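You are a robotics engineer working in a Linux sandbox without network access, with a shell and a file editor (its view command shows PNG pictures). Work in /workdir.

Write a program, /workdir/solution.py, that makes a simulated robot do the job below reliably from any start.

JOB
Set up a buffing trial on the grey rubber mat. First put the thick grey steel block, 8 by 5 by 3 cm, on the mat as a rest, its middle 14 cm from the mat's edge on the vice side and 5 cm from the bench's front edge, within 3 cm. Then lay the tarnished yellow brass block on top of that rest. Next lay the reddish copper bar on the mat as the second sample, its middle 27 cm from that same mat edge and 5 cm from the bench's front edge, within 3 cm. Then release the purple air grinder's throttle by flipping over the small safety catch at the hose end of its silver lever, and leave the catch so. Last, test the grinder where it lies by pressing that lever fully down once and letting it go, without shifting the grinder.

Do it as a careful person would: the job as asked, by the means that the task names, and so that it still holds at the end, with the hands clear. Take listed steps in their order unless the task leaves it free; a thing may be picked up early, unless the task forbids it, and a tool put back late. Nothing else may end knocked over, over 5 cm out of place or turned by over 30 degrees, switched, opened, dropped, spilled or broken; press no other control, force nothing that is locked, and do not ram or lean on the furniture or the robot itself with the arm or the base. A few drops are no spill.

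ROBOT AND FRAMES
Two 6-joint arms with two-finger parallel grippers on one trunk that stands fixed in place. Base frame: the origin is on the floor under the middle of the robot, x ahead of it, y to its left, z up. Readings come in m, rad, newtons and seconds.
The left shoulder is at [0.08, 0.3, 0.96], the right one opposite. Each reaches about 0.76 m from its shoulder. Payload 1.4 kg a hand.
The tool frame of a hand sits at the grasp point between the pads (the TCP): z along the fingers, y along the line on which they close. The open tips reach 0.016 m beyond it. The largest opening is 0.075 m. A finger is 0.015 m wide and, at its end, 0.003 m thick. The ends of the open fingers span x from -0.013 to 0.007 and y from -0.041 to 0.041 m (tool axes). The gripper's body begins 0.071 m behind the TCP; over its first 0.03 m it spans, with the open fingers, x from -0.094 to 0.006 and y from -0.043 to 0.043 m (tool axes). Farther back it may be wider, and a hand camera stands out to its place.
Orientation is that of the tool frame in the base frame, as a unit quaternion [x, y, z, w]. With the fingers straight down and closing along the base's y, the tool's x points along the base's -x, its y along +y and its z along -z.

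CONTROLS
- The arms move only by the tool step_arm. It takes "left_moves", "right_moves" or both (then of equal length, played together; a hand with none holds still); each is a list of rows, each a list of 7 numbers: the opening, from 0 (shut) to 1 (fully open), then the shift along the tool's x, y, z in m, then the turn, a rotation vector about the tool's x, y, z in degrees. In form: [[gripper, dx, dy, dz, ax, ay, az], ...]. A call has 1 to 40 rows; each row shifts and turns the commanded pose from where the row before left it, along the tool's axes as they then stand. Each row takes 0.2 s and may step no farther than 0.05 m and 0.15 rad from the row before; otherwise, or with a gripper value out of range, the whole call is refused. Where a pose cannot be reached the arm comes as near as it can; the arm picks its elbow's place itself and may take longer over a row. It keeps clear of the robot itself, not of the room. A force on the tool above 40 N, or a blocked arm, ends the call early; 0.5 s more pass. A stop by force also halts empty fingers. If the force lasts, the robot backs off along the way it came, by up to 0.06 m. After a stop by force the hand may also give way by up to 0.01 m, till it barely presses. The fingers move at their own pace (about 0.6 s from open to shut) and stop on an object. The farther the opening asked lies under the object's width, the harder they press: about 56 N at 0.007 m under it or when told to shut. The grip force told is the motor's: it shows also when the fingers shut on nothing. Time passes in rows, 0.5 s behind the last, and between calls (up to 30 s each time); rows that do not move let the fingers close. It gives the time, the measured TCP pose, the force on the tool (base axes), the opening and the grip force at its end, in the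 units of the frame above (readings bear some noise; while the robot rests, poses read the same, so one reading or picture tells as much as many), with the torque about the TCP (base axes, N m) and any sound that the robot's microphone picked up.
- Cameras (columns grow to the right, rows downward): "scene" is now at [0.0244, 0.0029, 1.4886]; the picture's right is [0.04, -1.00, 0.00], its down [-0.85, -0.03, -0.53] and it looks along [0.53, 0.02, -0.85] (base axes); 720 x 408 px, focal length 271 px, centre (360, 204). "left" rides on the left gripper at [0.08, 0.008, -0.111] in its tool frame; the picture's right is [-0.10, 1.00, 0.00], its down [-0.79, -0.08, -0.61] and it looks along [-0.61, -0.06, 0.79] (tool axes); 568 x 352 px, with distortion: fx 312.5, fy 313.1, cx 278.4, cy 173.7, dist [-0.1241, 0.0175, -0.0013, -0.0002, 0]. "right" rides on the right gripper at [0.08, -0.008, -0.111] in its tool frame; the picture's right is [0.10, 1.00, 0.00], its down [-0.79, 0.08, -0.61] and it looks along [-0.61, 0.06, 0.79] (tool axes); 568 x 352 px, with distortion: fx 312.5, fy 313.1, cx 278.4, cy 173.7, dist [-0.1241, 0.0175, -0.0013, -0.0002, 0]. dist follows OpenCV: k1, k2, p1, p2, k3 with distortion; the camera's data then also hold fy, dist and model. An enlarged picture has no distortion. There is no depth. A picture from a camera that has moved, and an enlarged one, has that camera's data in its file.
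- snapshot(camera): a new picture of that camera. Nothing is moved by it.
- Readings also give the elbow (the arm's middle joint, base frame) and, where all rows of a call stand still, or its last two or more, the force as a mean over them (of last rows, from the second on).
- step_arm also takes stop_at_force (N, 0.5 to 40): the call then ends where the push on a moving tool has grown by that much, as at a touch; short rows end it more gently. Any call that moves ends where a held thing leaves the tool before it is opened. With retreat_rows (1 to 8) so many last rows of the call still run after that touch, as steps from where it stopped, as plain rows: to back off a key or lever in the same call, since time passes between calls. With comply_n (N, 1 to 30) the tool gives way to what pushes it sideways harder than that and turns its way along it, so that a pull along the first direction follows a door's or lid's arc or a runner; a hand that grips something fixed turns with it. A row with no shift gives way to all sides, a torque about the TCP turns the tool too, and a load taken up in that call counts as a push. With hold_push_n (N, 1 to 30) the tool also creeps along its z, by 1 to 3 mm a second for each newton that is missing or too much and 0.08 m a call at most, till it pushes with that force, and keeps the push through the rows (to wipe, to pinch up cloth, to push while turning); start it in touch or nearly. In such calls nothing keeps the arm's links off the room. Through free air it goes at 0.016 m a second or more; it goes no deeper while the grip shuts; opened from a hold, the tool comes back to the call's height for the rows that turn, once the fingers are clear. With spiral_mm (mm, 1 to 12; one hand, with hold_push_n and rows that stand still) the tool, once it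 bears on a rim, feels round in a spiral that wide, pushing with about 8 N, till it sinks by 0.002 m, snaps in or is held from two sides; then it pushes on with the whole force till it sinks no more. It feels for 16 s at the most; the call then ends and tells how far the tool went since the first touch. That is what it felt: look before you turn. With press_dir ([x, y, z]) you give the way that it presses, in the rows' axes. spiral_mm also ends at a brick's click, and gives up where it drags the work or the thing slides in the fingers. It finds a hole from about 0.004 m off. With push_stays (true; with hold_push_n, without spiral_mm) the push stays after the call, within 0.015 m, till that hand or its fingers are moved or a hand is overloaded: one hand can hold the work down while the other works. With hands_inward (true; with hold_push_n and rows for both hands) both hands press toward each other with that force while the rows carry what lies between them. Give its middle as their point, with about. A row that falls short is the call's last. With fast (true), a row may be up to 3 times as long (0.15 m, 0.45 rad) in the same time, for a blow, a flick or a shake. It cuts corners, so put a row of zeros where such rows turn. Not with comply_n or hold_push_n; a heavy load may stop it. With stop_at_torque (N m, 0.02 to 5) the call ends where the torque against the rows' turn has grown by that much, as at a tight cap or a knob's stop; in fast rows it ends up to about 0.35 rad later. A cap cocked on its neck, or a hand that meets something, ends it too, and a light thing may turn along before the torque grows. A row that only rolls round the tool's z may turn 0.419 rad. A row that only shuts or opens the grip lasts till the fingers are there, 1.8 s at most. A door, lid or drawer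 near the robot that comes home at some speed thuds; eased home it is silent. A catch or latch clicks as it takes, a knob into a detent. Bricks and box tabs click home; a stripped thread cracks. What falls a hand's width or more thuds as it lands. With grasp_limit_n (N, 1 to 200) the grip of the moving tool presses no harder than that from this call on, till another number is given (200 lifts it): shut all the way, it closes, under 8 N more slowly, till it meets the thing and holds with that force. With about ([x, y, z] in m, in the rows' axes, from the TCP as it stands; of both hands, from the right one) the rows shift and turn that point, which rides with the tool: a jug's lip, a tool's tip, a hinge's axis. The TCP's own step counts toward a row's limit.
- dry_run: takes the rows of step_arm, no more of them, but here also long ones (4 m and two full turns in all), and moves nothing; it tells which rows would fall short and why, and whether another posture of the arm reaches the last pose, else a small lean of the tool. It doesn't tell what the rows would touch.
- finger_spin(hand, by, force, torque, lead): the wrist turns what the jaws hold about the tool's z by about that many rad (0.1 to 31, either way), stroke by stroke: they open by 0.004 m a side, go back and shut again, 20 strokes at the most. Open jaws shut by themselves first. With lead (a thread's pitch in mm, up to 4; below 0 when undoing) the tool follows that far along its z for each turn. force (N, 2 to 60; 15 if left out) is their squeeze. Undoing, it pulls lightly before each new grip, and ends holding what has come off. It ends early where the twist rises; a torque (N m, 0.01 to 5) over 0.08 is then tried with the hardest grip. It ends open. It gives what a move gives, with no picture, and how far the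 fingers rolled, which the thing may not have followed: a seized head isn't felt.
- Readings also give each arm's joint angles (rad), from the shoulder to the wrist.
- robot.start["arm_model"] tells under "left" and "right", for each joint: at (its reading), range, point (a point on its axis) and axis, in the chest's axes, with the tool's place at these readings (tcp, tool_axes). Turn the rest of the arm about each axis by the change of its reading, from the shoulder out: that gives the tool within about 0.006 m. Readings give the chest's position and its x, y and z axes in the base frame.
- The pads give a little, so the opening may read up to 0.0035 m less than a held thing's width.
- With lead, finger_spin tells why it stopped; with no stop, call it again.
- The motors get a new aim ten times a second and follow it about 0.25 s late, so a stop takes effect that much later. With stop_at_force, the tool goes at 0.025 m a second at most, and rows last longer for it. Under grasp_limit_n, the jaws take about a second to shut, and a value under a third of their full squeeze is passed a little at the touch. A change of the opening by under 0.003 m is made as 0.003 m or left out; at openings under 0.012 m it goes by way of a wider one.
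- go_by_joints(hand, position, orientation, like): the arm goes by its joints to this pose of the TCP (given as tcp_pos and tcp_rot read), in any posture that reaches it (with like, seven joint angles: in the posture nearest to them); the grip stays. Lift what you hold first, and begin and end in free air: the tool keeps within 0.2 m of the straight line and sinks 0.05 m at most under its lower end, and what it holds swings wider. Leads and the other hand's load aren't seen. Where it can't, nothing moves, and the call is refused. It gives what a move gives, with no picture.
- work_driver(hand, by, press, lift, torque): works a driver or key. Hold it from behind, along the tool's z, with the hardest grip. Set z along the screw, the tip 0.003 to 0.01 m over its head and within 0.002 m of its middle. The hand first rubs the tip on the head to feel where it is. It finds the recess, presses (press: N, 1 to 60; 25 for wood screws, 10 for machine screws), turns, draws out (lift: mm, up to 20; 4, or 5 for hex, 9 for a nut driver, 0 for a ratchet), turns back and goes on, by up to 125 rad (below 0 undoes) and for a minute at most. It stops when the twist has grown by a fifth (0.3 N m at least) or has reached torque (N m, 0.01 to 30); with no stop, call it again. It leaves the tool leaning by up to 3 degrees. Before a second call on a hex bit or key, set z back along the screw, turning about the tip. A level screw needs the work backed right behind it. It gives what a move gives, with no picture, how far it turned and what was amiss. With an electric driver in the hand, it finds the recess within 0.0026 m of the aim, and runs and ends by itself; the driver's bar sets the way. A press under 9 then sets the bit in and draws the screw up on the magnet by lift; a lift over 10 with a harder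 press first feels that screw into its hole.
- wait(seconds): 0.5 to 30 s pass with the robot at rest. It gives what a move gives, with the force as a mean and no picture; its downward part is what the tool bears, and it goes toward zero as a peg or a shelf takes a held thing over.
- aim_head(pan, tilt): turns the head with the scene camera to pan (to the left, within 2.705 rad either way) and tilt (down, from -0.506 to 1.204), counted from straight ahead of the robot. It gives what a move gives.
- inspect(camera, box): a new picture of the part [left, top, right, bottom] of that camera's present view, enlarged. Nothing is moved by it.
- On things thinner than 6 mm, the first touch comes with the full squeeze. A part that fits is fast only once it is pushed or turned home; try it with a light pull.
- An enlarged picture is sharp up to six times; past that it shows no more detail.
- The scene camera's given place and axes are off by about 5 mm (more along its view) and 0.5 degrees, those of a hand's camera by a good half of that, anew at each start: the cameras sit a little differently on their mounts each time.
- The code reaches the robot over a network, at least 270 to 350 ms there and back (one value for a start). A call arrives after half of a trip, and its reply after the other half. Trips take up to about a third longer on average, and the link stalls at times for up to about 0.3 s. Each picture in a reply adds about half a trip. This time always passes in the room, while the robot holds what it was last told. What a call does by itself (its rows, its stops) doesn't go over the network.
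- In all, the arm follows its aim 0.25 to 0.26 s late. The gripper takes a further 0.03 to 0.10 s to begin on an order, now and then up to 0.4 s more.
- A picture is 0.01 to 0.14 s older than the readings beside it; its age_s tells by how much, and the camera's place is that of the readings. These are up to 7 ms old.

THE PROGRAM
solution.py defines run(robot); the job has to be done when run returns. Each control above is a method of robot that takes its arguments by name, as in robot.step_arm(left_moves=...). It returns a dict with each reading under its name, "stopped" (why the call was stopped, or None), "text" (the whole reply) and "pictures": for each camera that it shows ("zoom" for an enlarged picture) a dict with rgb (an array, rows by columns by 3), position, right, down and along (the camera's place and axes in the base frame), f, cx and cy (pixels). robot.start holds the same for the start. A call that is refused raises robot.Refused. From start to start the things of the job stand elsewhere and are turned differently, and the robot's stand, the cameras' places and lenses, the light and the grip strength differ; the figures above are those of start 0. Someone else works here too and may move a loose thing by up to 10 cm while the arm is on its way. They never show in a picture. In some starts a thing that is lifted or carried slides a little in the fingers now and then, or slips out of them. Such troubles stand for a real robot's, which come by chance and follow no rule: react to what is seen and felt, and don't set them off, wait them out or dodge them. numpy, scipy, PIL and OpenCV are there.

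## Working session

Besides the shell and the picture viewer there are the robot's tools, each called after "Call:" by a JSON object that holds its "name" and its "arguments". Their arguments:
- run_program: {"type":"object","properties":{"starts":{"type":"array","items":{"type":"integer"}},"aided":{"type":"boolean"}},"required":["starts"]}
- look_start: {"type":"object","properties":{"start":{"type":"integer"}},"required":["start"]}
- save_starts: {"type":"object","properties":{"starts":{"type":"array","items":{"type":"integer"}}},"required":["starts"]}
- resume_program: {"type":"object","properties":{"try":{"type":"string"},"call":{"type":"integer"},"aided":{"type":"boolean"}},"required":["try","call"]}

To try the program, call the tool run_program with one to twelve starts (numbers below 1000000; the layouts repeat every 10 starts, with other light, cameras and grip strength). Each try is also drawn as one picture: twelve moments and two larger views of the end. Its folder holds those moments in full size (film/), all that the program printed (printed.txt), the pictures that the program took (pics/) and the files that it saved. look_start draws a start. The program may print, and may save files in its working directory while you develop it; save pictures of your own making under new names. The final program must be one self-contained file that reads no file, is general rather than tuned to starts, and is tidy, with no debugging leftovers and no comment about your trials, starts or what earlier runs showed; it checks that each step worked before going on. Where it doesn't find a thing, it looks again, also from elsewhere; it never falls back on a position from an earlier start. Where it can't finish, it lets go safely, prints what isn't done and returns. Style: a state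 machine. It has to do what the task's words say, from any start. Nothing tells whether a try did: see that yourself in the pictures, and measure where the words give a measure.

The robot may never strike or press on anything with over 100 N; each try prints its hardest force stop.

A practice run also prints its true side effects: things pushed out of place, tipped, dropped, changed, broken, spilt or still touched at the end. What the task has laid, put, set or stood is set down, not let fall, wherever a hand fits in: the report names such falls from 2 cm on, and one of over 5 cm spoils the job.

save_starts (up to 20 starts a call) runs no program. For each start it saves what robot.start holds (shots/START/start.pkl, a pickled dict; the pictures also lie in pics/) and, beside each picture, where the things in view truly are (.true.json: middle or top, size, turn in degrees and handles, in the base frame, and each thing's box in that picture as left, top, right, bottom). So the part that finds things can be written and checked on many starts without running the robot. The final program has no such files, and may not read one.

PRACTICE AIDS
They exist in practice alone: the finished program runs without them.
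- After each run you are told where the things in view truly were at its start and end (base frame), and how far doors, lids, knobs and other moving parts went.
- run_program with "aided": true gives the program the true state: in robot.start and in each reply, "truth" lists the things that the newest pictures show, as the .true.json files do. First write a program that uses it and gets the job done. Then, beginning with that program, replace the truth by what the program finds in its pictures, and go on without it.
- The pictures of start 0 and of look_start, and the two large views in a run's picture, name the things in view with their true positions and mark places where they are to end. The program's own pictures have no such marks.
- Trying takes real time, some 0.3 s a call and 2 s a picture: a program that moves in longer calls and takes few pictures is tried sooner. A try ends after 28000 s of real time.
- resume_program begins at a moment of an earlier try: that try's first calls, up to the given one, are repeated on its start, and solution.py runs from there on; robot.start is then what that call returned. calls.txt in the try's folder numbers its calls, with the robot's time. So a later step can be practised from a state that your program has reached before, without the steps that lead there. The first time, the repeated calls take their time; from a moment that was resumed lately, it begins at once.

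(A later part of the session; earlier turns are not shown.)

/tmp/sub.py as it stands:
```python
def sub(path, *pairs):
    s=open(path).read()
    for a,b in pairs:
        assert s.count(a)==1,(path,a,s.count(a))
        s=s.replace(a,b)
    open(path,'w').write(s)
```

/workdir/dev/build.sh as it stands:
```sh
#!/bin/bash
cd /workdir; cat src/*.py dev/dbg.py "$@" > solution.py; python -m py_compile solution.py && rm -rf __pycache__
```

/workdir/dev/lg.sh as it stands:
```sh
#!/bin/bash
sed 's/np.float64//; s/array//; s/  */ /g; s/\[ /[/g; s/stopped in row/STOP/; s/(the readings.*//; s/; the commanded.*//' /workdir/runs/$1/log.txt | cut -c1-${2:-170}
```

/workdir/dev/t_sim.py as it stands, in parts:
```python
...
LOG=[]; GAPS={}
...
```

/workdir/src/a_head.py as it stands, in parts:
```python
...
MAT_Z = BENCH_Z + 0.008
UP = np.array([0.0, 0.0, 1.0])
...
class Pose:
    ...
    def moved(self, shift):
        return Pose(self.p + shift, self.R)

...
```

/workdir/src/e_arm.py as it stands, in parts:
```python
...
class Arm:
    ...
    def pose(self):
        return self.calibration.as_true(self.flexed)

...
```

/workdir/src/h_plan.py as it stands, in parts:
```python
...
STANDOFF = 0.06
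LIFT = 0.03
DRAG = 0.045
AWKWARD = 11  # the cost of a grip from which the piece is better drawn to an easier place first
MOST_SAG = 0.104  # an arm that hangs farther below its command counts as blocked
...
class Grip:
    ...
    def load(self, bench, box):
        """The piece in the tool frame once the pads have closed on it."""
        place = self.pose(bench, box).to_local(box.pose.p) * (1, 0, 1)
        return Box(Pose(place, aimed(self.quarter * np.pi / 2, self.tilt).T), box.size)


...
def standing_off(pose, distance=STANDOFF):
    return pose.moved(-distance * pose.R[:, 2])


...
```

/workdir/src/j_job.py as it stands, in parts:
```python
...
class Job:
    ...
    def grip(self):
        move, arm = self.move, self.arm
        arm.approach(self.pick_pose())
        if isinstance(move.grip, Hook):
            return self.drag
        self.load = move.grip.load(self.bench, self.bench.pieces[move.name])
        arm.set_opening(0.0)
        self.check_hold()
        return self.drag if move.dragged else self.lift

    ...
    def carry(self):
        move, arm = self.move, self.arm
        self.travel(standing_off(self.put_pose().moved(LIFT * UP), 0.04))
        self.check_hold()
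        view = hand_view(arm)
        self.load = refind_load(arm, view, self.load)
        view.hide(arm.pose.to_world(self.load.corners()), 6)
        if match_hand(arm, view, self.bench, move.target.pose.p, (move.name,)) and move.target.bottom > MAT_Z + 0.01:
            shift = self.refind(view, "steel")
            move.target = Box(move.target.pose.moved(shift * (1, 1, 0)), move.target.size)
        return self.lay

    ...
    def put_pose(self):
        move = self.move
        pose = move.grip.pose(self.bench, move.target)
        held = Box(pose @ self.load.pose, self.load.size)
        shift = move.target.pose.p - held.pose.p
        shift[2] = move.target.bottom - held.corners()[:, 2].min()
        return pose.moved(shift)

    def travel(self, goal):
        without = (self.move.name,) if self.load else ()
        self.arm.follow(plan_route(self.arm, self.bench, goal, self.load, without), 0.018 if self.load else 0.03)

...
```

```bash
cd /workdir && cat src/g_sight.py
```

```text
# ---------------------------------------------------------------- the hand cameras

def finger_outline(opening):
    """The fingers' edges near their tips, in the tool frame."""
    lines = []
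    for side in (-1, 1):
        inner = side * opening / 2
        lines += [[(0.006, inner + side * 0.0032, 0.011), (0.006, inner + side * 0.007, -0.015)],
                  [(-0.037, inner, -0.024), (-0.0055, inner, 0.011)]][::side]
    return np.array(lines)


def hand_picture(arm):
    """A picture from the hand and its camera's pose in the tool frame."""
    arm.rest()
    height, width = np.shape(arm.robot.start["pictures"][arm.side]["rgb"])[:2]
    view = View(arm.robot.inspect(camera=arm.side, box=[0, 0, width, height])["pictures"]["zoom"])
    return view, arm.reading.inverse() @ view.pose


def calibrate_mount(arm):
    """Finds where the camera sits on the hand, from the dark open fingers before a lighter ground."""
    view, camera = hand_picture(arm)
    lines = finger_outline(arm.width)
    points = np.linspace(lines[:, 0], lines[:, 1], 10, axis=1)
    ends = view.project(lines, camera)
    normals = unit(ends[:, 1] - ends[:, 0])[:, ::-1] * (-1, 1)
    others = ends.mean(axis=1)[[1, 0, 3, 2]]
    normals *= np.sign(((ends.mean(axis=1) - others) * normals).sum(axis=1))[:, None]
    ticks = np.arange(-0.009, 0.0091, 0.0006)
    mounts = np.array(list(itertools.product(ticks, ticks, ticks)))
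    pixels = view.project(points - mounts[:, None, None], camera)
    light = view.tones[..., 0]
    step = sample(light, pixels + 1.5 * normals[:, None]) - sample(light, pixels - 1.5 * normals[:, None])
    score = np.tanh(step / 0.4).mean(axis=(1, 2)) - 0.004 * ((mounts / 0.003) ** 2).sum(axis=1)
    if score.max() > 0.3:
        arm.mount = fit_edges(view, lines, np.ones(4), camera.moved, np.full(3, 0.003), mounts[score.argmax()], (2, 2))


def hand_view(arm):
    """The hand's picture at the pose now believed, with the hand itself masked out."""
    view, camera = hand_picture(arm)
    view.pose = arm.pose @ camera.moved(arm.mount)
    for side in (-1, 1):
        for upper, lower in zip(FINGER, FINGER[1:]):
            view.hide(arm.pose.to_world([(x, side * (arm.width / 2 + out), z) for z, far, thick in (upper, lower)
                                         for x in (0.006, far) for out in (0, thick)]))
    view.hide(arm.pose.to_world(list(itertools.product((-0.094, 0.008), (-0.06, 0.06), (-0.052, -0.1)))))
    return view


def likely_shifts(view, lines, weights, reach=50, count=4):
    """The shifts in the picture that lay these lines best on its edges."""
    ends = view.project(lines)
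    score = np.zeros((2 * reach + 1,) * 2, np.float32)
    for (a, b), weight in zip(ends, weights):
        length = np.linalg.norm(b - a)
        points = np.linspace(a, b, int(np.clip(length / 5, 2, 30)))
        points = points[view.shows(points, -reach / 2)]
        if len(points) > 1:
            normal = np.float32((b - a)[::-1] * (-1, 1) / length)
            slope = view.slopes[0] * normal[0] + view.slopes[1] * normal[1]
            slope *= 1 - view.hidden[..., None]
            patches = [cv2.getRectSubPix(slope, score.shape, tuple(point.tolist())) for point in points]
            firm = firmness(np.mean(patches, axis=0) * 0.6)
            score += weight * np.sqrt(len(points)) * ndimage.maximum_filter(firm, 5)
    score = cv2.GaussianBlur(score, (0, 0), 2)
    shifts = []
    for _ in range(count):
        row, column = np.unravel_index(score.argmax(), score.shape)
        shifts.append(np.array([column - reach, row - reach]))
        score[max(row - 8, 0):row + 9, max(column - 8, 0):column + 9] = 0
    return shifts


def match_hand(arm, view, bench, focus, without=()):
    """Lays the known edges on the hand's picture and so corrects the hand's pose and the view's."""
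    lines, weights = bench.landmarks(view.pose.p, without)
    ahead = (view.pose.to_local(lines)[..., 2] > 0.04).all(axis=1)
    lines, weights = lines[ahead], weights[ahead]
    weights = weights / (1 + (np.linalg.norm(lines.mean(axis=1) - focus, axis=1) / 0.25) ** 2)
    tcp, depth = arm.pose.p, view.pose.to_local(focus)[2]

    def camera_at(step):
        return view.pose.nudged(step, tcp)

    def attempt(shift, reaches):
        start = np.r_[-view.pose.R[:, :2] @ shift * depth / view.f, 0, 0, 0]
        step = fit_edges(view, lines, weights, camera_at, spread, start, reaches)
        firm, _ = edge_support(view, lines, weights, camera_at(step))
        return firm - 0.004 * ((step / spread) ** 2).sum(), step

    spread = np.repeat((0.004, 0.01) if arm.matched else (0.01, 0.04), 3)
    shifts = [np.zeros(2)] + likely_shifts(view, lines, weights)
    fit, step = max((attempt(shift, reaches) for shift in shifts for reaches in ((12, 8, 5, 3, 2), (5, 3, 2))),
                    key=lambda entry: entry[0])
    if fit < (0.55 if arm.matched else 0.62):
        return False
    arm.calibration.correct(arm.flexed, arm.pose.nudged(step, tcp))
    arm.matched = True
    view.pose = camera_at(step)
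    return True


def refind_piece(view, bench, name, lenient):
    """The piece where the hand's matched picture shows it; None if it is not near its known place.
    If lenient, a faint outline there will do, as in glare or shade."""
    known, grey = bench.pieces[name], bench.grey_in(view)
    box, fit = fit_piece(view, name, known, grey, (4, 3, 2), spread=(0.004, 0.004, 1e-5, 0.06))
    if fit < 0.85:
        others = bench.candidates(view, name, known.size, known.pose.p, 0.07, grey)
        if others and others[0][1] > max(fit + 0.1, 0.65):
            box, fit = others[0]
    if fit < 0.55:
        return known if lenient and fit > 0.3 else None
    return Box(Pose(box.pose.p, yawed(known.pose.yaw + wrap(box.pose.yaw - known.pose.yaw, np.pi))), known.size)


def refind_load(arm, view, load):
    """The held piece in the tool frame, after it may have slid or swung between the pads."""
    camera = arm.pose.inverse() @ view.pose
    lines, weights = load.edges(camera.p)

    def motion(state):
        return np.array([state[0], state[1], state[2], 0, state[3], 0])
    fits = []
    for sink, swing in itertools.product((0.0, 0.005, 0.01), (0.0, -0.2, 0.2)):
        start = np.r_[arm.pose.R.T @ (-sink * UP), swing]
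        state = fit_edges(view, lines, weights, lambda state: camera.nudged(-motion(state), load.pose.p),
                          np.array([0.005, 0.001, 0.005, 0.1]), start, (12, 7, 4, 2))
        box = Box(load.pose.nudged(motion(state), load.pose.p), load.size)
        fits.append((edge_support(view, *box.edges(camera.p), camera)[0] - 0.2 * abs(state[3]), box))
    firm, box = max(fits, key=lambda entry: entry[0])
    return box if firm > 0.6 else load
```

```bash
cd /workdir && PYTHONPATH=/tmp python - <<'E'
from sub import sub
sub('src/h_plan.py',("LIFT = 0.03\n","LIFT = 0.03\nHOVER = 0.036  # over its goal; a load travels low, so that it has not far to fall\n"))
sub('src/j_job.py',
("""        move, arm = self.move, self.arm
        self.travel(standing_off(self.put_pose().moved(LIFT * UP), 0.04))
""","""        move, arm, hover = self.move, self.arm, self.put_pose().moved(HOVER * UP)
        stacking = move.target.bottom > MAT_Z + 0.01
        if stacking:  # stop short, so that the rest stays in view
            hover = hover.moved(-0.04 * hover.R[:, 2] * (1, 1, 0))
        self.travel(hover)
"""),
("(move.name,)) and move.target.bottom > MAT_Z + 0.01:","(move.name,)) and stacking:"))
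E
grep -n -A16 "def carry" src/j_job.py; cat dev/t_sim.py; cat dev/py.sh; nproc
```

```text
145:    def carry(self):
146-        move, arm, hover = self.move, self.arm, self.put_pose().moved(HOVER * UP)
147-        stacking = move.target.bottom > MAT_Z + 0.01
148-        if stacking:  # stop short, so that the rest stays in view
149-            hover = hover.moved(-0.04 * hover.R[:, 2] * (1, 1, 0))
150-        self.travel(hover)
151-        self.check_hold()
152-        view = hand_view(arm)
153-        self.load = refind_load(arm, view, self.load)
154-        view.hide(arm.pose.to_world(self.load.corners()), 6)
155-        if match_hand(arm, view, self.bench, move.target.pose.p, (move.name,)) and stacking:
156-            shift = self.refind(view, "steel")
157-            move.target = Box(move.target.pose.moved(shift * (1, 1, 0)), move.target.size)
158-        return self.lay
159-
160-    def lay(self):
161-        arm, contact = self.arm, self.put_pose()
import copy, inspect as _in
LOG=[]; GAPS={}
def _play(self,aims,pushes=None,**o):
    job=JOB[0]; names=[f.function for f in _in.stack(0)[1:6]]
    if 'travel' in names or 'park' in names:
        P=[self.calibration.as_true(a) for a in aims]; p=np.array([a.p for a in P]); R=np.array([a.R for a in P])
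        balls=hand_balls(self.width); wo=()
        if job.load: balls=np.vstack([balls,box_balls(job.load)]); wo=(job.move.name,)
        if 'travel' in names:
            sp,fa=self.solve(p,R); g=clearance(job.bench.things(wo)+[job.bench.slab()],p,R,balls,fa).min()
            k=[n for n in names if n in('look_out','reach','carry','park','come_over')][0]
            GAPS[k]=min(GAPS.get(k,1),g); GAPS['spare']=min(GAPS.get('spare',1),sp.min())
    self.reading=self.aim=self.command=aims[-1]
    if pushes is not None: self.push=np.array(pushes[-1])
    self.width=self.opening or (job.move.grip.width(job.load.size) if job.load else 0.003)
    self.clicked=True
Arm.play=_play; Arm.rest=lambda s:None
class _V:
    def hide(s,*a): pass
hand_view=lambda arm:_V()
refind_load=lambda arm,view,load:load
def match_hand(arm,view,bench,focus,without=()):
    arm.matched=True; arm.calibration.flaws=arm.true_flaws.copy(); return True
refind_piece=lambda view,bench,name,*a: bench.pieces[name]
JOB=[None]
class SimJob(Job):
    ROUNDS=16
    def __init__(s,b,arms,rng,moves):
        rb=arms[0].robot; rb.Refused=KeyError
        H=Head.__init__; Head.__init__=lambda s,r:None; Job.__init__(s,rb); Head.__init__=H
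        s.bench=b; s.moves=moves; JOB[0]=s
        for a in s.arms:
            a.true_flaws=0.7*rng.normal(size=12)*np.r_[Calibration.PRIOR[:6],Calibration.PRIOR[6:]*.5]
            a.reading=a.aim=a.command=a.aim_for(a.parked())
    def begin(s): return s.survey
    def survey(s):
        todo=s.undone()
        if todo and todo[0] in s.moves: s.moves.pop(todo[0])(s.bench)
        return s.choose
    def sight_grinder(s,focus): match_hand(s.arm,0,0,0)
    def let_go(s):
        m=s.move; LOG.append(m.name[0]+'D'*m.dragged+m.grip.arm.side[0]); return Job.let_go(s)
    def drag(s):
        if not s.load: LOG.append(s.move.name[0]+'H')
        return Job.drag(s)
def shove(name,rng,o):
    def act(b):
        s=b.pieces[name]
        for _ in range(500):
            a=rng.uniform(0,2*np.pi); d=rng.uniform(0.04,0.10)
            box=Box(flat_pose(s.pose.p[0]+d*np.cos(a),s.pose.p[1]+d*np.sin(a),0,s.pose.yaw+rng.uniform(-.35,.35)),s.size)
            lv=b.level(box.corners())
            if np.ptp(lv): continue
            box.pose.p[2]=lv[0]+s.size[2]/2
            if gap_between(box,b.things((name,)))<0.005 or b.edge.to_local(box.corners())[:,0].min()<0.0: continue
            b.pieces[name]=box; q=b.edge.to_local(box.pose.p)*1000
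            LOG.append(f"[{name}>{q[0]:.0f},{q[1]:.0f},{np.degrees(wrap(box.pose.yaw,np.pi)):.0f}]"); return
    return act
def case(seed):
    rng=np.random.default_rng(seed); k=seed%10; b,arms=world(k,False); LOG.clear(); GAPS.clear()
    moves={}
    if seed>=10:
        n=list(SIZES)[seed//10%3]; moves[n]=shove(n,rng,stand(k))
    if seed>=1000:
        roll=np.radians(rng.uniform(-35,35)); 
        def act(b): b.grinder=rolled(b.grinder,roll); LOG.append('[roll %.0f]'%np.degrees(roll))
        moves={'catch':act}
    return SimJob(b,arms,rng,moves)
if __name__=='__main__' and len(sys.argv)>2:
    import builtins; pr=builtins.print
    for seed in range(*map(int,sys.argv[1:])):
        job=case(seed); t=time.time(); print=lambda *a:LOG.append('<'+' '.join(map(str,a))[:60]+'>')
        job.run(); pr(seed,*LOG,'|',*[f'{k[:4]}{v*1000:.0f}' for k,v in GAPS.items() if v<0.007],'%.0fs'%(time.time()-t),flush=True)
#!/bin/bash
# usage: py.sh script.py [args]
cd /workdir; s=$1; shift
cat src/*.py dev/draw.py $s > /tmp/_run_$$.py; python /tmp/_run_$$.py "$@"
2
```

```bash
cd /workdir && PYTHONPATH=/tmp python - <<'E'
from sub import sub
sub('dev/t_sim.py',("            GAPS[k]=min(GAPS.get(k,1),g);","""            if k=='carry':
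                c=p+R@job.load.pose.p-job.move.target.pose.p; d=np.linalg.norm(c[:,:2],axis=1)
                LOG.append('h%.0f/%.0f'%(c[d<0.04,2].max(initial=0)*1000,c[:,2].max()*1000))
            GAPS[k]=min(GAPS.get(k,1),g);"""))
E
(OMP_NUM_THREADS=1 timeout 560 dev/py.sh dev/t_sim.py 0 15 > /tmp/s1.txt 2>&1 &  OMP_NUM_THREADS=1 timeout 560 dev/py.sh dev/t_sim.py 15 30 > /tmp/s2.txt 2>&1; wait); cat /tmp/s1.txt /tmp/s2.txt | cut -c1-170
```

```text
0 h36/36 sl h37/57 bl h57/90 cl <All done.> | 31s
1 h36/36 sl bH h36/36 bl h36/36 cl h59/86 cr <All done.> | 65s
2 h36/36 sl h36/36 bl h67/91 cl <All done.> | 30s
3 h36/36 sl bH h36/36 bl h36/36 cl h59/86 cr <All done.> | 65s
4 h36/36 sl h36/36 bl h69/75 cl <All done.> | 31s
5 h36/36 sl h36/36 sr h36/36 bl h36/36 cl h55/88 cr <All done.> | 34s
6 h36/36 sl h36/36 sr h36/36 bl h36/36 cl h59/86 cr <All done.> | 47s
7 h36/36 sl h37/58 bl h67/92 cl <All done.> | 31s
8 h36/37 sl h36/36 bl h57/85 cl <All done.> | 27s
9 h36/36 sl h37/57 bl h36/36 cl h59/86 cr <All done.> | 35s
10 h36/36 sl [brass>146,94,-68] h36/36 bl h67/91 cl <All done.> | 27s
11 h36/36 sl [brass>117,128,28] h36/36 bl h36/36 cl h59/86 cr <All done.> | 28s
12 h36/36 sl [brass>244,130,6] h36/48 bl h69/91 cl <All done.> | 19s
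13 h36/36 sl [brass>243,111,55] h39/56 bl h36/36 cl h59/86 cr <All done.> | 50s
14 h36/36 sl [brass>98,64,-47] h36/36 bl h67/75 cl <All done.> | 27s
15 h36/36 sl h36/36 sr [brass>96,149,-35] h36/36 bl h36/36 br h36/36 cl h53/88 cr <All done.> | 61s
16 h36/36 sl h36/36 sr [brass>93,65,1] h36/36 bl h36/36 cl h59/86 cr <All done.> | 44s
17 h36/36 sl [brass>236,98,87] bH h38/57 bl h57/92 cl <All done.> | 74s
18 h36/36 sl [brass>64,81,66] h36/36 bl h55/85 cl <All done.> | 25s
19 h36/36 sl [brass>248,78,-9] bDl h37/57 bl h36/36 cl h59/86 cr <All done.> | 75s
20 h36/36 sl h37/57 bl [copper>85,118,-1] h67/91 cl <All done.> | 28s
21 h36/36 sl bH h36/36 bl [copper>86,153,-12] h67/91 cl <All done.> | 54s
22 h36/36 sl h36/36 bl [copper>86,109,14] h67/91 cl <All done.> | 29s
23 h36/36 sl bH h36/36 bl [copper>105,151,5] h67/90 cl <All done.> | spar7 56s
24 h36/36 sl h36/36 bl [copper>126,120,-17] h52/91 cl <All done.> | 24s
25 h36/36 sl h36/36 sr h36/36 bl [copper>82,161,-16] h36/36 cl h53/88 cr <All done.> | 34s
26 h36/36 sl h36/36 sr h36/36 bl [copper>161,180,8] h36/36 cl h59/86 cr <All done.> | 43s
```

```bash
cd /workdir && dev/build.sh dev/trace.py && echo built
```

```text
built
```

Call:
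{"name": "run_program", "arguments": {"starts": [132,135,137,131], "aided": true}}

```text
start 132: the program ran to its end; ended at 495 s after 217 calls; force stops 0; side effects: none; picture: runs/063_start132/film.png
truly, at the start (base frame, m): rough steel block middle [0.511, 0.207, 0.895], turned -173.0 degrees; rubber bench mat top [0.525, -0.16, 0.888], turned -90.0 degrees; tarnished brass block middle [0.606, 0.208, 0.89], turned -180.0 degrees; tarnished copper bar middle [0.568, 0.281, 0.888], turned 0.0 degrees; throttle lever middle [0.601, 0.001, 0.942], turned to -0.0 degrees (shut 0.0, open 10.0); vice jaw middle [0.418, 0.438, 0.955], slid to -0.0004 (shut -0.036, open 0.07); vice handle middle [0.324, 0.438, 0.933], turned to -39.4 degrees (shut 0.0, open 360.0); vice tommy bar middle [0.321, 0.48, 0.882], slid to -0.0 (shut 0.0, open 0.132); aluminium workpiece middle [0.43, 0.435, 1.023], turned -90.0 degrees; air hose coupler middle [0.58, -0.097, 0.908], turned -12.0 degrees; fine buffing disc middle [0.635, 0.157, 0.909], turned -12.0 degrees; grinder spindle middle [0.631, 0.136, 0.909], turned to 0.0 degrees (shut 0.0, open 360.0); rubber bench mat middle [0.681, -0.244, 0.884], turned -91.0 degrees; coupler locking sleeve middle [0.584, -0.076, 0.908], slid to -0.0 (shut 0.0, open 0.005); lamp power switch middle [0.429, 0.0, 0.767], turned to 14.0 degrees (shut -14.0, open 14.0); air die grinder middle [0.602, 0.007, 0.912], turned -12.0 degrees
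truly, at the end (base frame, m): rough steel block middle [0.499, -0.027, 0.903], turned 106.0 degrees; rubber bench mat top [0.525, -0.16, 0.888], turned -90.0 degrees; tarnished brass block middle [0.502, -0.029, 0.928], turned 106.0 degrees; tarnished copper bar middle [0.491, -0.153, 0.9], turned -60.0 degrees; throttle safety catch middle [0.589, -0.023, 0.944], turned to 64.3 degrees (shut 0.0, open 65.0); throttle lever middle [0.596, 0.002, 0.943], turned to -0.0 degrees (shut 0.0, open 10.0); vice handle middle [0.324, 0.438, 0.933], turned to -39.4 degrees (shut 0.0, open 360.0); vice tommy bar middle [0.321, 0.48, 0.882], slid to -0.0 (shut 0.0, open 0.132); aluminium workpiece middle [0.43, 0.435, 1.023], turned -90.0 degrees; vice jaw middle [0.418, 0.438, 0.955], slid to -0.0004 (shut -0.036, open 0.07)
truly, parts that move: throttle lever turns from 0 (shut) to 10 (open) degrees: -0 at the start, -0 to -0 on the way, -0 at the end; vice jaw slides from -36 (shut) to 70 (open) mm: -0.4 at the start, -0.4 to -0.4 on the way, -0.4 at the end; vice handle turns from 0 (shut) to 360 (open) degrees: -39.4 at the start, -39.4 to -39.4 on the way, -39.4 at the end; vice tommy bar slides from 0 (shut) to 132 (open) mm: -0 at the start, -0 to -0 on the way, -0 at the end; grinder spindle turns from 0 (shut) to 360 (open) degrees: 0 at the start, 0 to 14361.6 on the way, 14361.6 at the end; coupler locking sleeve slides from 0 (shut) to 5 (open) mm: -0 at the start, -0 to -0 on the way, -0 at the end; lamp power switch turns from -14 (shut) to 14 (open) degrees: 14 at the start, 14 to 14 on the way, 14 at the end; throttle safety catch turns from 0 (shut) to 65 (open) degrees: -0 at the start, -0 to 64.9 on the way, 64.3 at the end
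reach: the steel is no longer where it was
carry: the left arm was stopped in row 5 (left hand): the held thing left the tool; the commanded pose is now the measured one
All done.

start 135: the program ran to its end; ended at 614 s after 267 calls; force stops 0; side effects: none; picture: runs/063_start135/film.png
truly, at the start (base frame, m): rough steel block middle [0.54, 0.121, 0.895], turned -142.0 degrees; rubber bench mat top [0.575, -0.26, 0.888], turned -90.0 degrees; tarnished brass block middle [0.645, 0.107, 0.89], turned -25.0 degrees; tarnished copper bar middle [0.578, 0.218, 0.888], turned 0.0 degrees; throttle safety catch middle [0.643, -0.137, 0.948], turned to -0.0 degrees (shut 0.0, open 65.0); throttle lever middle [0.651, -0.099, 0.942], turned to -0.0 degrees (shut 0.0, open 10.0); vice handle middle [0.374, 0.338, 0.933], turned to -39.4 degrees (shut 0.0, open 360.0); vice tommy bar middle [0.371, 0.38, 0.882], slid to -0.0 (shut 0.0, open 0.132); lamp power switch middle [0.479, -0.1, 0.767], turned to 14.0 degrees (shut -14.0, open 14.0); air hose coupler middle [0.63, -0.197, 0.908], turned -12.0 degrees; coupler locking sleeve middle [0.634, -0.176, 0.908], slid to -0.0 (shut 0.0, open 0.005); vice jaw middle [0.468, 0.338, 0.955], slid to -0.0004 (shut -0.036, open 0.07); aluminium workpiece middle [0.48, 0.335, 1.023], turned -90.0 degrees; rubber bench mat middle [0.731, -0.344, 0.884], turned -91.0 degrees; air die grinder middle [0.652, -0.093, 0.912], turned -12.0 degrees; grinder spindle middle [0.681, 0.036, 0.909], turned to 0.0 degrees (shut 0.0, open 360.0)
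truly, at the end (base frame, m): rough steel block middle [0.551, -0.123, 0.903], turned -106.0 degrees; rubber bench mat top [0.575, -0.26, 0.888], turned -90.0 degrees; tarnished brass block middle [0.551, -0.126, 0.928], turned 65.0 degrees; tarnished copper bar middle [0.548, -0.255, 0.896], turned 59.0 degrees; throttle safety catch middle [0.648, -0.125, 0.944], turned to 64.2 degrees (shut 0.0, open 65.0); throttle lever middle [0.653, -0.1, 0.943], turned to -0.0 degrees (shut 0.0, open 10.0); vice handle middle [0.374, 0.338, 0.933], turned to -39.4 degrees (shut 0.0, open 360.0); vice tommy bar middle [0.371, 0.38, 0.882], slid to -0.0 (shut 0.0, open 0.132); aluminium workpiece middle [0.48, 0.335, 1.023], turned -90.0 degrees; vice jaw middle [0.468, 0.338, 0.955], slid to -0.0004 (shut -0.036, open 0.07)
truly, parts that move: throttle safety catch turns from 0 (shut) to 65 (open) degrees: -0 at the start, -0 to 64.2 on the way, 64.2 at the end; throttle lever turns from 0 (shut) to 10 (open) degrees: -0 at the start, -0 to -0 on the way, -0 at the end; vice handle turns from 0 (shut) to 360 (open) degrees: -39.4 at the start, -39.4 to -39.4 on the way, -39.4 at the end; vice tommy bar slides from 0 (shut) to 132 (open) mm: -0 at the start, -0 to -0 on the way, -0 at the end; lamp power switch turns from -14 (shut) to 14 (open) degrees: 14 at the start, 14 to 14 on the way, 14 at the end; coupler locking sleeve slides from 0 (shut) to 5 (open) mm: -0 at the start, -0 to -0 on the way, -0 at the end; vice jaw slides from -36 (shut) to 70 (open) mm: -0.4 at the start, -0.4 to -0.4 on the way, -0.4 at the end; grinder spindle turns from 0 (shut) to 360 (open) degrees: 0 at the start, 0 to 13329.5 on the way, 13329.5 at the end
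reach: the steel is no longer where it was
All done.

start 137: the program ran to its end; ended at 538 s after 205 calls; force stops 0; side effects: none; picture: runs/063_start137/film.png
truly, at the start (base frame, m): rough steel block middle [0.452, 0.2, 0.895], turned -15.0 degrees; rubber bench mat top [0.475, -0.16, 0.888], turned -90.0 degrees; tarnished brass block middle [0.562, 0.218, 0.89], turned 98.0 degrees; tarnished copper bar middle [0.486, 0.315, 0.888], turned 0.0 degrees; throttle lever middle [0.551, 0.001, 0.942], turned to -0.0 degrees (shut 0.0, open 10.0); vice handle middle [0.274, 0.438, 0.933], turned to -39.4 degrees (shut 0.0, open 360.0); vice jaw middle [0.368, 0.438, 0.955], slid to -0.0004 (shut -0.036, open 0.07); vice tommy bar middle [0.271, 0.48, 0.882], slid to -0.0 (shut 0.0, open 0.132); air hose coupler middle [0.53, -0.097, 0.908], turned -12.0 degrees; fine buffing disc middle [0.585, 0.157, 0.909], turned -12.0 degrees; grinder spindle middle [0.581, 0.136, 0.909], turned to 0.0 degrees (shut 0.0, open 360.0); coupler locking sleeve middle [0.534, -0.076, 0.908], slid to -0.0 (shut 0.0, open 0.005); rubber bench mat middle [0.631, -0.244, 0.884], turned -91.0 degrees; lamp power switch middle [0.379, 0.0, 0.767], turned to 14.0 degrees (shut -14.0, open 14.0); air die grinder middle [0.552, 0.007, 0.912], turned -12.0 degrees; stainless rag can middle [0.7, 0.34, 0.971], turned -90.0 degrees
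truly, at the end (base frame, m): rough steel block middle [0.447, -0.026, 0.903], turned -83.0 degrees; rubber bench mat top [0.475, -0.16, 0.888], turned -90.0 degrees; tarnished brass block middle [0.449, -0.031, 0.928], turned 98.0 degrees; tarnished copper bar middle [0.448, -0.156, 0.896], turned -67.0 degrees; throttle safety catch middle [0.552, -0.026, 0.944], turned to 64.4 degrees (shut 0.0, open 65.0); throttle lever middle [0.557, -0.001, 0.942], turned to -0.0 degrees (shut 0.0, open 10.0); vice handle middle [0.274, 0.438, 0.933], turned to -39.4 degrees (shut 0.0, open 360.0); vice tommy bar middle [0.271, 0.48, 0.882], slid to -0.0 (shut 0.0, open 0.132); aluminium workpiece middle [0.38, 0.435, 1.023], turned -90.0 degrees; vice jaw middle [0.368, 0.438, 0.955], slid to -0.0004 (shut -0.036, open 0.07)
truly, parts that move: throttle lever turns from 0 (shut) to 10 (open) degrees: -0 at the start, -0 to -0 on the way, -0 at the end; vice handle turns from 0 (shut) to 360 (open) degrees: -39.4 at the start, -39.4 to -39.4 on the way, -39.4 at the end; vice jaw slides from -36 (shut) to 70 (open) mm: -0.4 at the start, -0.4 to -0.4 on the way, -0.4 at the end; vice tommy bar slides from 0 (shut) to 132 (open) mm: -0 at the start, -0 to -0 on the way, -0 at the end; grinder spindle turns from 0 (shut) to 360 (open) degrees: 0 at the start, 0 to 11907.2 on the way, 11907.2 at the end; coupler locking sleeve slides from 0 (shut) to 5 (open) mm: -0 at the start, -0 to -0 on the way, -0 at the end; lamp power switch turns from -14 (shut) to 14 (open) degrees: 14 at the start, 14 to 14 on the way, 14 at the end; throttle safety catch turns from 0 (shut) to 65 (open) degrees: -0 at the start, -0 to 64.4 on the way, 64.4 at the end
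reach: the brass is no longer where it was
All done.

start 131: the program ran to its end; ended at 479 s after 197 calls; force stops 0; side effects: none; picture: runs/063_start131/film.png
truly, at the start (base frame, m): rough steel block middle [0.488, 0.159, 0.895], turned -40.0 degrees; rubber bench mat top [0.525, -0.21, 0.888], turned -90.0 degrees; tarnished brass block middle [0.622, 0.182, 0.89], turned 45.0 degrees; tarnished copper bar middle [0.588, 0.26, 0.888], turned 0.0 degrees; throttle lever middle [0.601, -0.049, 0.942], turned to -0.0 degrees (shut 0.0, open 10.0); vice jaw middle [0.418, 0.388, 0.955], slid to -0.0004 (shut -0.036, open 0.07); air hose coupler middle [0.58, -0.147, 0.908], turned -12.0 degrees; coupler locking sleeve middle [0.584, -0.126, 0.908], slid to -0.0 (shut 0.0, open 0.005); fine buffing disc middle [0.635, 0.107, 0.909], turned -12.0 degrees; lamp power switch middle [0.429, -0.05, 0.767], turned to 14.0 degrees (shut -14.0, open 14.0); grinder spindle middle [0.631, 0.086, 0.909], turned to 0.0 degrees (shut 0.0, open 360.0); rubber bench mat middle [0.681, -0.294, 0.884], turned -91.0 degrees; air die grinder middle [0.602, -0.043, 0.912], turned -12.0 degrees; steel bushing middle [0.725, 0.088, 0.888], turned -90.0 degrees; stainless rag can middle [0.75, 0.29, 0.971], turned -90.0 degrees; broad file middle [0.785, -0.407, 0.896], turned -88.0 degrees
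truly, at the end (base frame, m): rough steel block middle [0.496, -0.076, 0.903], turned -75.0 degrees; rubber bench mat top [0.525, -0.21, 0.888], turned -90.0 degrees; tarnished brass block middle [0.502, -0.082, 0.928], turned 58.0 degrees; tarnished copper bar middle [0.499, -0.201, 0.896], turned 67.0 degrees; throttle safety catch middle [0.598, -0.075, 0.944], turned to 64.3 degrees (shut 0.0, open 65.0); throttle lever middle [0.601, -0.049, 0.943], turned to -0.0 degrees (shut 0.0, open 10.0); vice handle middle [0.324, 0.388, 0.933], turned to -39.4 degrees (shut 0.0, open 360.0); vice tommy bar middle [0.321, 0.43, 0.882], slid to -0.0 (shut 0.0, open 0.132); aluminium workpiece middle [0.43, 0.385, 1.023], turned -90.0 degrees; vice jaw middle [0.418, 0.388, 0.955], slid to -0.0004 (shut -0.036, open 0.07)
truly, parts that move: throttle lever turns from 0 (shut) to 10 (open) degrees: -0 at the start, -0 to -0 on the way, -0 at the end; vice jaw slides from -36 (shut) to 70 (open) mm: -0.4 at the start, -0.4 to -0.4 on the way, -0.4 at the end; coupler locking sleeve slides from 0 (shut) to 5 (open) mm: -0 at the start, -0 to -0 on the way, -0 at the end; lamp power switch turns from -14 (shut) to 14 (open) degrees: 14 at the start, 14 to 14 on the way, 14 at the end; grinder spindle turns from 0 (shut) to 360 (open) degrees: 0 at the start, 0 to 15576.4 on the way, 15576.4 at the end; vice handle turns from 0 (shut) to 360 (open) degrees: -39.4 at the start, -39.4 to -39.4 on the way, -39.4 at the end; vice tommy bar slides from 0 (shut) to 132 (open) mm: -0 at the start, -0 to -0 on the way, -0 at the end; throttle safety catch turns from 0 (shut) to 65 (open) degrees: -0 at the start, -0 to 64.3 on the way, 64.3 at the end
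All done.
```

```bash
cd /workdir && for s in 132 135 137 131; do echo == $s; dev/lg.sh 063_start$s 150 | grep -A3 -B1 "^LOAD" | grep -v "^--" | awk '/travel/{print $1,$2,$NF,$(NF-1),$(NF-2)} /LOAD|MATCH|REFIND/{print}' | cut -c1-110; done; dev/lg.sh 063_start132 200 | grep -E "PLAN|SURVEY|PRINT|STOP" | cut -c1-260
```

```text
== 132
t127.5 l 934.] -19. T[503.
LOAD d09 [-0.9 3.4 0.8] [0. -6.4 0. ] 0.86
MATCH d10 True firm 0.96 err [-7.5 8.5 2.3][-1.7 1. -0.5] step 7.0 0.6 seen 0.38
t204.1 l 964.] 10. T[491.
LOAD d14 [-0.7 2.5 3.5] [-0. -4.9 0. ] 0.99
MATCH d15 True firm 0.85 err [-8.1 10. 2.2][-1.5 1. -0.4] step 7.1 0.3 seen 0.30
REFIND steel (([2. , 0.6, 0. ]), (0.8), np.float64(0.7))
t335.0 l 929.] -153. T[494.
LOAD d22 [0.8 -1.1 -3.3] [0. -1.7 0. ] 0.98
MATCH d23 True firm 0.96 err [-1. 5.7 -2.8][-0.6 1. -1.8] step 6.2 0.7 seen 0.49
== 135
t 89.5 940.] -17. T[547.
LOAD d06 [0.3 0. 0.5] [0. -0.8 0. ] 0.94
MATCH d07 True firm 0.98 err [-2.5 4.5 -1.4][1.5 0. -1.9] step 3.6 0.4 seen 0.35
t193.6 r 942.] -126. T[549.
LOAD d13 [1.6 -4. 1.2] [0. -1. 0.] 0.93
MATCH d14 True firm 0.92 err [-4. 1.9 -4.9][-1.6 1.9 0.6] step 4.5 0.2 seen 0.34
t269.8 l 934.] -20. T[545.
LOAD d18 [-4.4 -0.3 -0.2] [0. 0.4 0. ] 0.99
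MATCH d19 True firm 0.93 err [-2.4 4.9 -2. ][1.9 0.1 -1.6] step 2.4 0.3 seen 0.40
t340.4 r 966.] -147. T[543.
LOAD d23 [2. -0.6 0.2] [-0. -0.7 0. ] 0.98
MATCH d24 True firm 0.92 err [-2.3 4.1 -5.6][-0.8 2.1 0.6] step 2.0 0.5 seen 0.44
REFIND steel (([-0.4, -0.4, 0. ]), (0.7), np.float64(0.83))
t407.4 l 923.] 61. T[582.
LOAD d28 [0.1 0.2 -3.5] [0. 1.3 0. ] 0.95
MATCH d29 True firm 0.96 err [-2.5 4.5 -1.6][1.3 0.6 -1.6] step 2.5 0.6 seen 0.20
t473.8 r 933.] -258. T[549.
LOAD d33 [-1.5 -5.7 -1.4] [0. 1.7 0. ] 0.99
MATCH d34 True firm 0.94 err [-2.5 7.5 -4.9][-0.2 2. -0.1] step 1.6 0.6 seen 0.55
== 137
t 87.3 938.] -25. T[454.
LOAD d06 [-0.4 0.2 -0.8] [0. -3.4 0. ] 0.75
MATCH d07 True firm 0.92 err [5.9 6.9 -11.8][3. 1.1 -3.8] step 4.8 0.6 seen 0.29
t319.0 l 963.] 3. T[443.
LOAD d17 [-0.8 0.2 2.9] [-0. -0.1 0. ] 0.98
MATCH d18 True firm 0.89 err [7.1 4.2 -13.5][3. 1. -3.3] step 5.1 0.6 seen 0.27
REFIND steel (([-0.4, 0.1, 0. ]), (0.4), np.float64(0.86))
t391.6 l 927.] -151. T[447.
LOAD d22 [-1.7 2.7 -2.3] [0. -0.5 0. ] 0.94
MATCH d23 True firm 0.95 err [8.8 8.1 -18.7][4.9 0.3 -3.6] step 5.7 0.9 seen 0.30
== 131
t 92.4 939.] -72. T[506.
LOAD d06 [-0.8 -1.4 -0.5] [-0. -3.6 0. ] 0.78
MATCH d07 True firm 0.95 err [13.2 -0.9 -13.3][2.4 3.5 -0.5] step 12.6 0.3 seen 0.37
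t187.2 l 964.] -65. T[476.
LOAD d11 [-4.3 3.1 2.6] [-0. 4.9 -0. ] 0.81
MATCH d12 True firm 0.91 err [12.9 0.3 -14.1][4.3 3.3 -0.7] step 2.0 1.2 seen 0.18
REFIND steel (([-0.6, -0.2, 0. ]), (-0.9), np.float64(0.83))
t259.1 l 926.] 114. T[536.
LOAD d16 [1.5 0.4 -3.3] [0. -2. 0.] 0.95
MATCH d17 True firm 0.97 err [6. -2.9 -10.5][2.1 4.1 -0.8] step 5.5 0.7 seen 0.18
t330.0 r 937.] -205. T[494.
LOAD d21 [-3.3 -3.6 0.8] [0. 0.2 -0. ] 0.98
MATCH d22 True firm 0.93 err [4.4 -15.6 9. ][0.6 -4. -0.6] step 8.1 0.9 seen 0.42
SURVEY d03 32s edge [442.4 117.1 880. ] -0.5 vice [-1. 319.3 -0. ] grinder (([157.6, -89.9, 29. ]), '77 roll -1 lean -10') steel[62. 93.3 15. ]8 brass[154.3 93.2 10. ]-0 copper[118.1 166.1 8. ]-0
PLAN steel a0 left q 0 t40 s0 l0 to [50. -140. 23.] -83 1s
PLAN steel a0 left q 0 t40 s0 l0 to [50. -140. 23.] -76 1s
PRINT reach: the steel is no longer where it was
SURVEY d06 10s edge [442.4 117.1 880. ] -0.5 vice [-1. 319.3 -0. ] grinder (([157.6, -89.9, 29. ]), '77 roll -1 lean -10') steel[48.5 46.2 15. ]9 brass[156.3 93.4 10. ]0 copper[118.2 166.1 8. ]-0
PLAN steel a0 left q 0 t40 s0 l0 to [50. -140. 23.] -76 1s
PLAN steel a0 left q 0 t40 s0 l0 to [50. -140. 23.] -76 1s
SURVEY d11 14s edge [442.4 117.1 880. ] -0.5 vice [-1. 319.3 -0. ] grinder (([157.6, -89.9, 29. ]), '77 roll -1 lean -10') steel[51. -141.7 23. ]-74 brass[156.2 93.4 10. ]-0 copper[118.3 166.2 8. ]-0
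PLAN brass a0 left q 2 t45 s0 l-6 to [51. -141.7 48. ] 106 4s
PLAN brass a0 left q 2 t45 s0 l-6 to [51. -141.7 48. ] 106 6s
SURVEY d16 10s edge [442.4 117.1 880. ] -0.5 vice [-1. 319.3 -0. ] grinder (([157.6, -89.9, 29. ]), '77 roll -1 lean -9') steel[53. -141.1 23. ]-74 brass[54.3 -144.1 48. ]-74 copper[118.3 166.2 8. ]-0
PLAN copper a0 left q 0 t49 s0 l0 to [50. -270. 16.] -61 1s
PLAN copper a0 left q 0 t49 s0 l0 to [50. -270. 16.] -61 1s
 t265.9 l follow<travel n34 p[540.8 224.4 950.9] lag[58.4 375.4 13.5][-0.4 -3. 40.5] w0.0 STOP 5 (left hand): the held thing left the tool
PRINT carry: the left arm was STOP 5 (left hand): the held thing left the tool
SURVEY d19 45s edge [442.4 117.1 880. ] -0.5 vice [-1. 319.3 -0. ] grinder (([157.6, -89.9, 29. ]), '77 roll -1 lean -10') steel[53. -141.1 23. ]-74 brass[54.2 -144.1 48. ]-74 copper[108.4 132.5 12.5]
PLAN copper a0 left q 0 t49 s0 l0 to [50. -270. 20.5] -61 2s
PLAN copper a0 left q 0 t49 s0 l0 to [50. -270. 20.5] -61 1s
SURVEY d24 9s edge [442.4 117.1 880. ] -0.5 vice [-1. 319.3 -0. ] grinder (([157.7, -90. , 29. ]), '77 roll -1 lean -10') steel[53. -141.1 23. ]-74 brass[54.2 -144.2 48. ]-74 copper[43.8 -267.8 20.5]-
SURVEY d32 7s edge [442.4 117.1 880. ] -0.5 vice [-1. 319.3 -0. ] grinder (([153.5, -88.9, 29. ]), '76 roll -2 lean 46') steel[53. -141.1 23. ]-74 brass[54.2 -144.1 48. ]-74 copper[43.9 -267.8 20.5]-5
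SURVEY d35 7s edge [442.4 117.1 880. ] -0.5 vice [-1. 319.3 -0. ] grinder (([153.5, -89. , 29. ]), '76 roll -2 lean 48') steel[53. -141.1 23. ]-74 brass[54.2 -144.1 48. ]-74 copper[43.8 -267.8 20.5]-6
PRINT All done.
```

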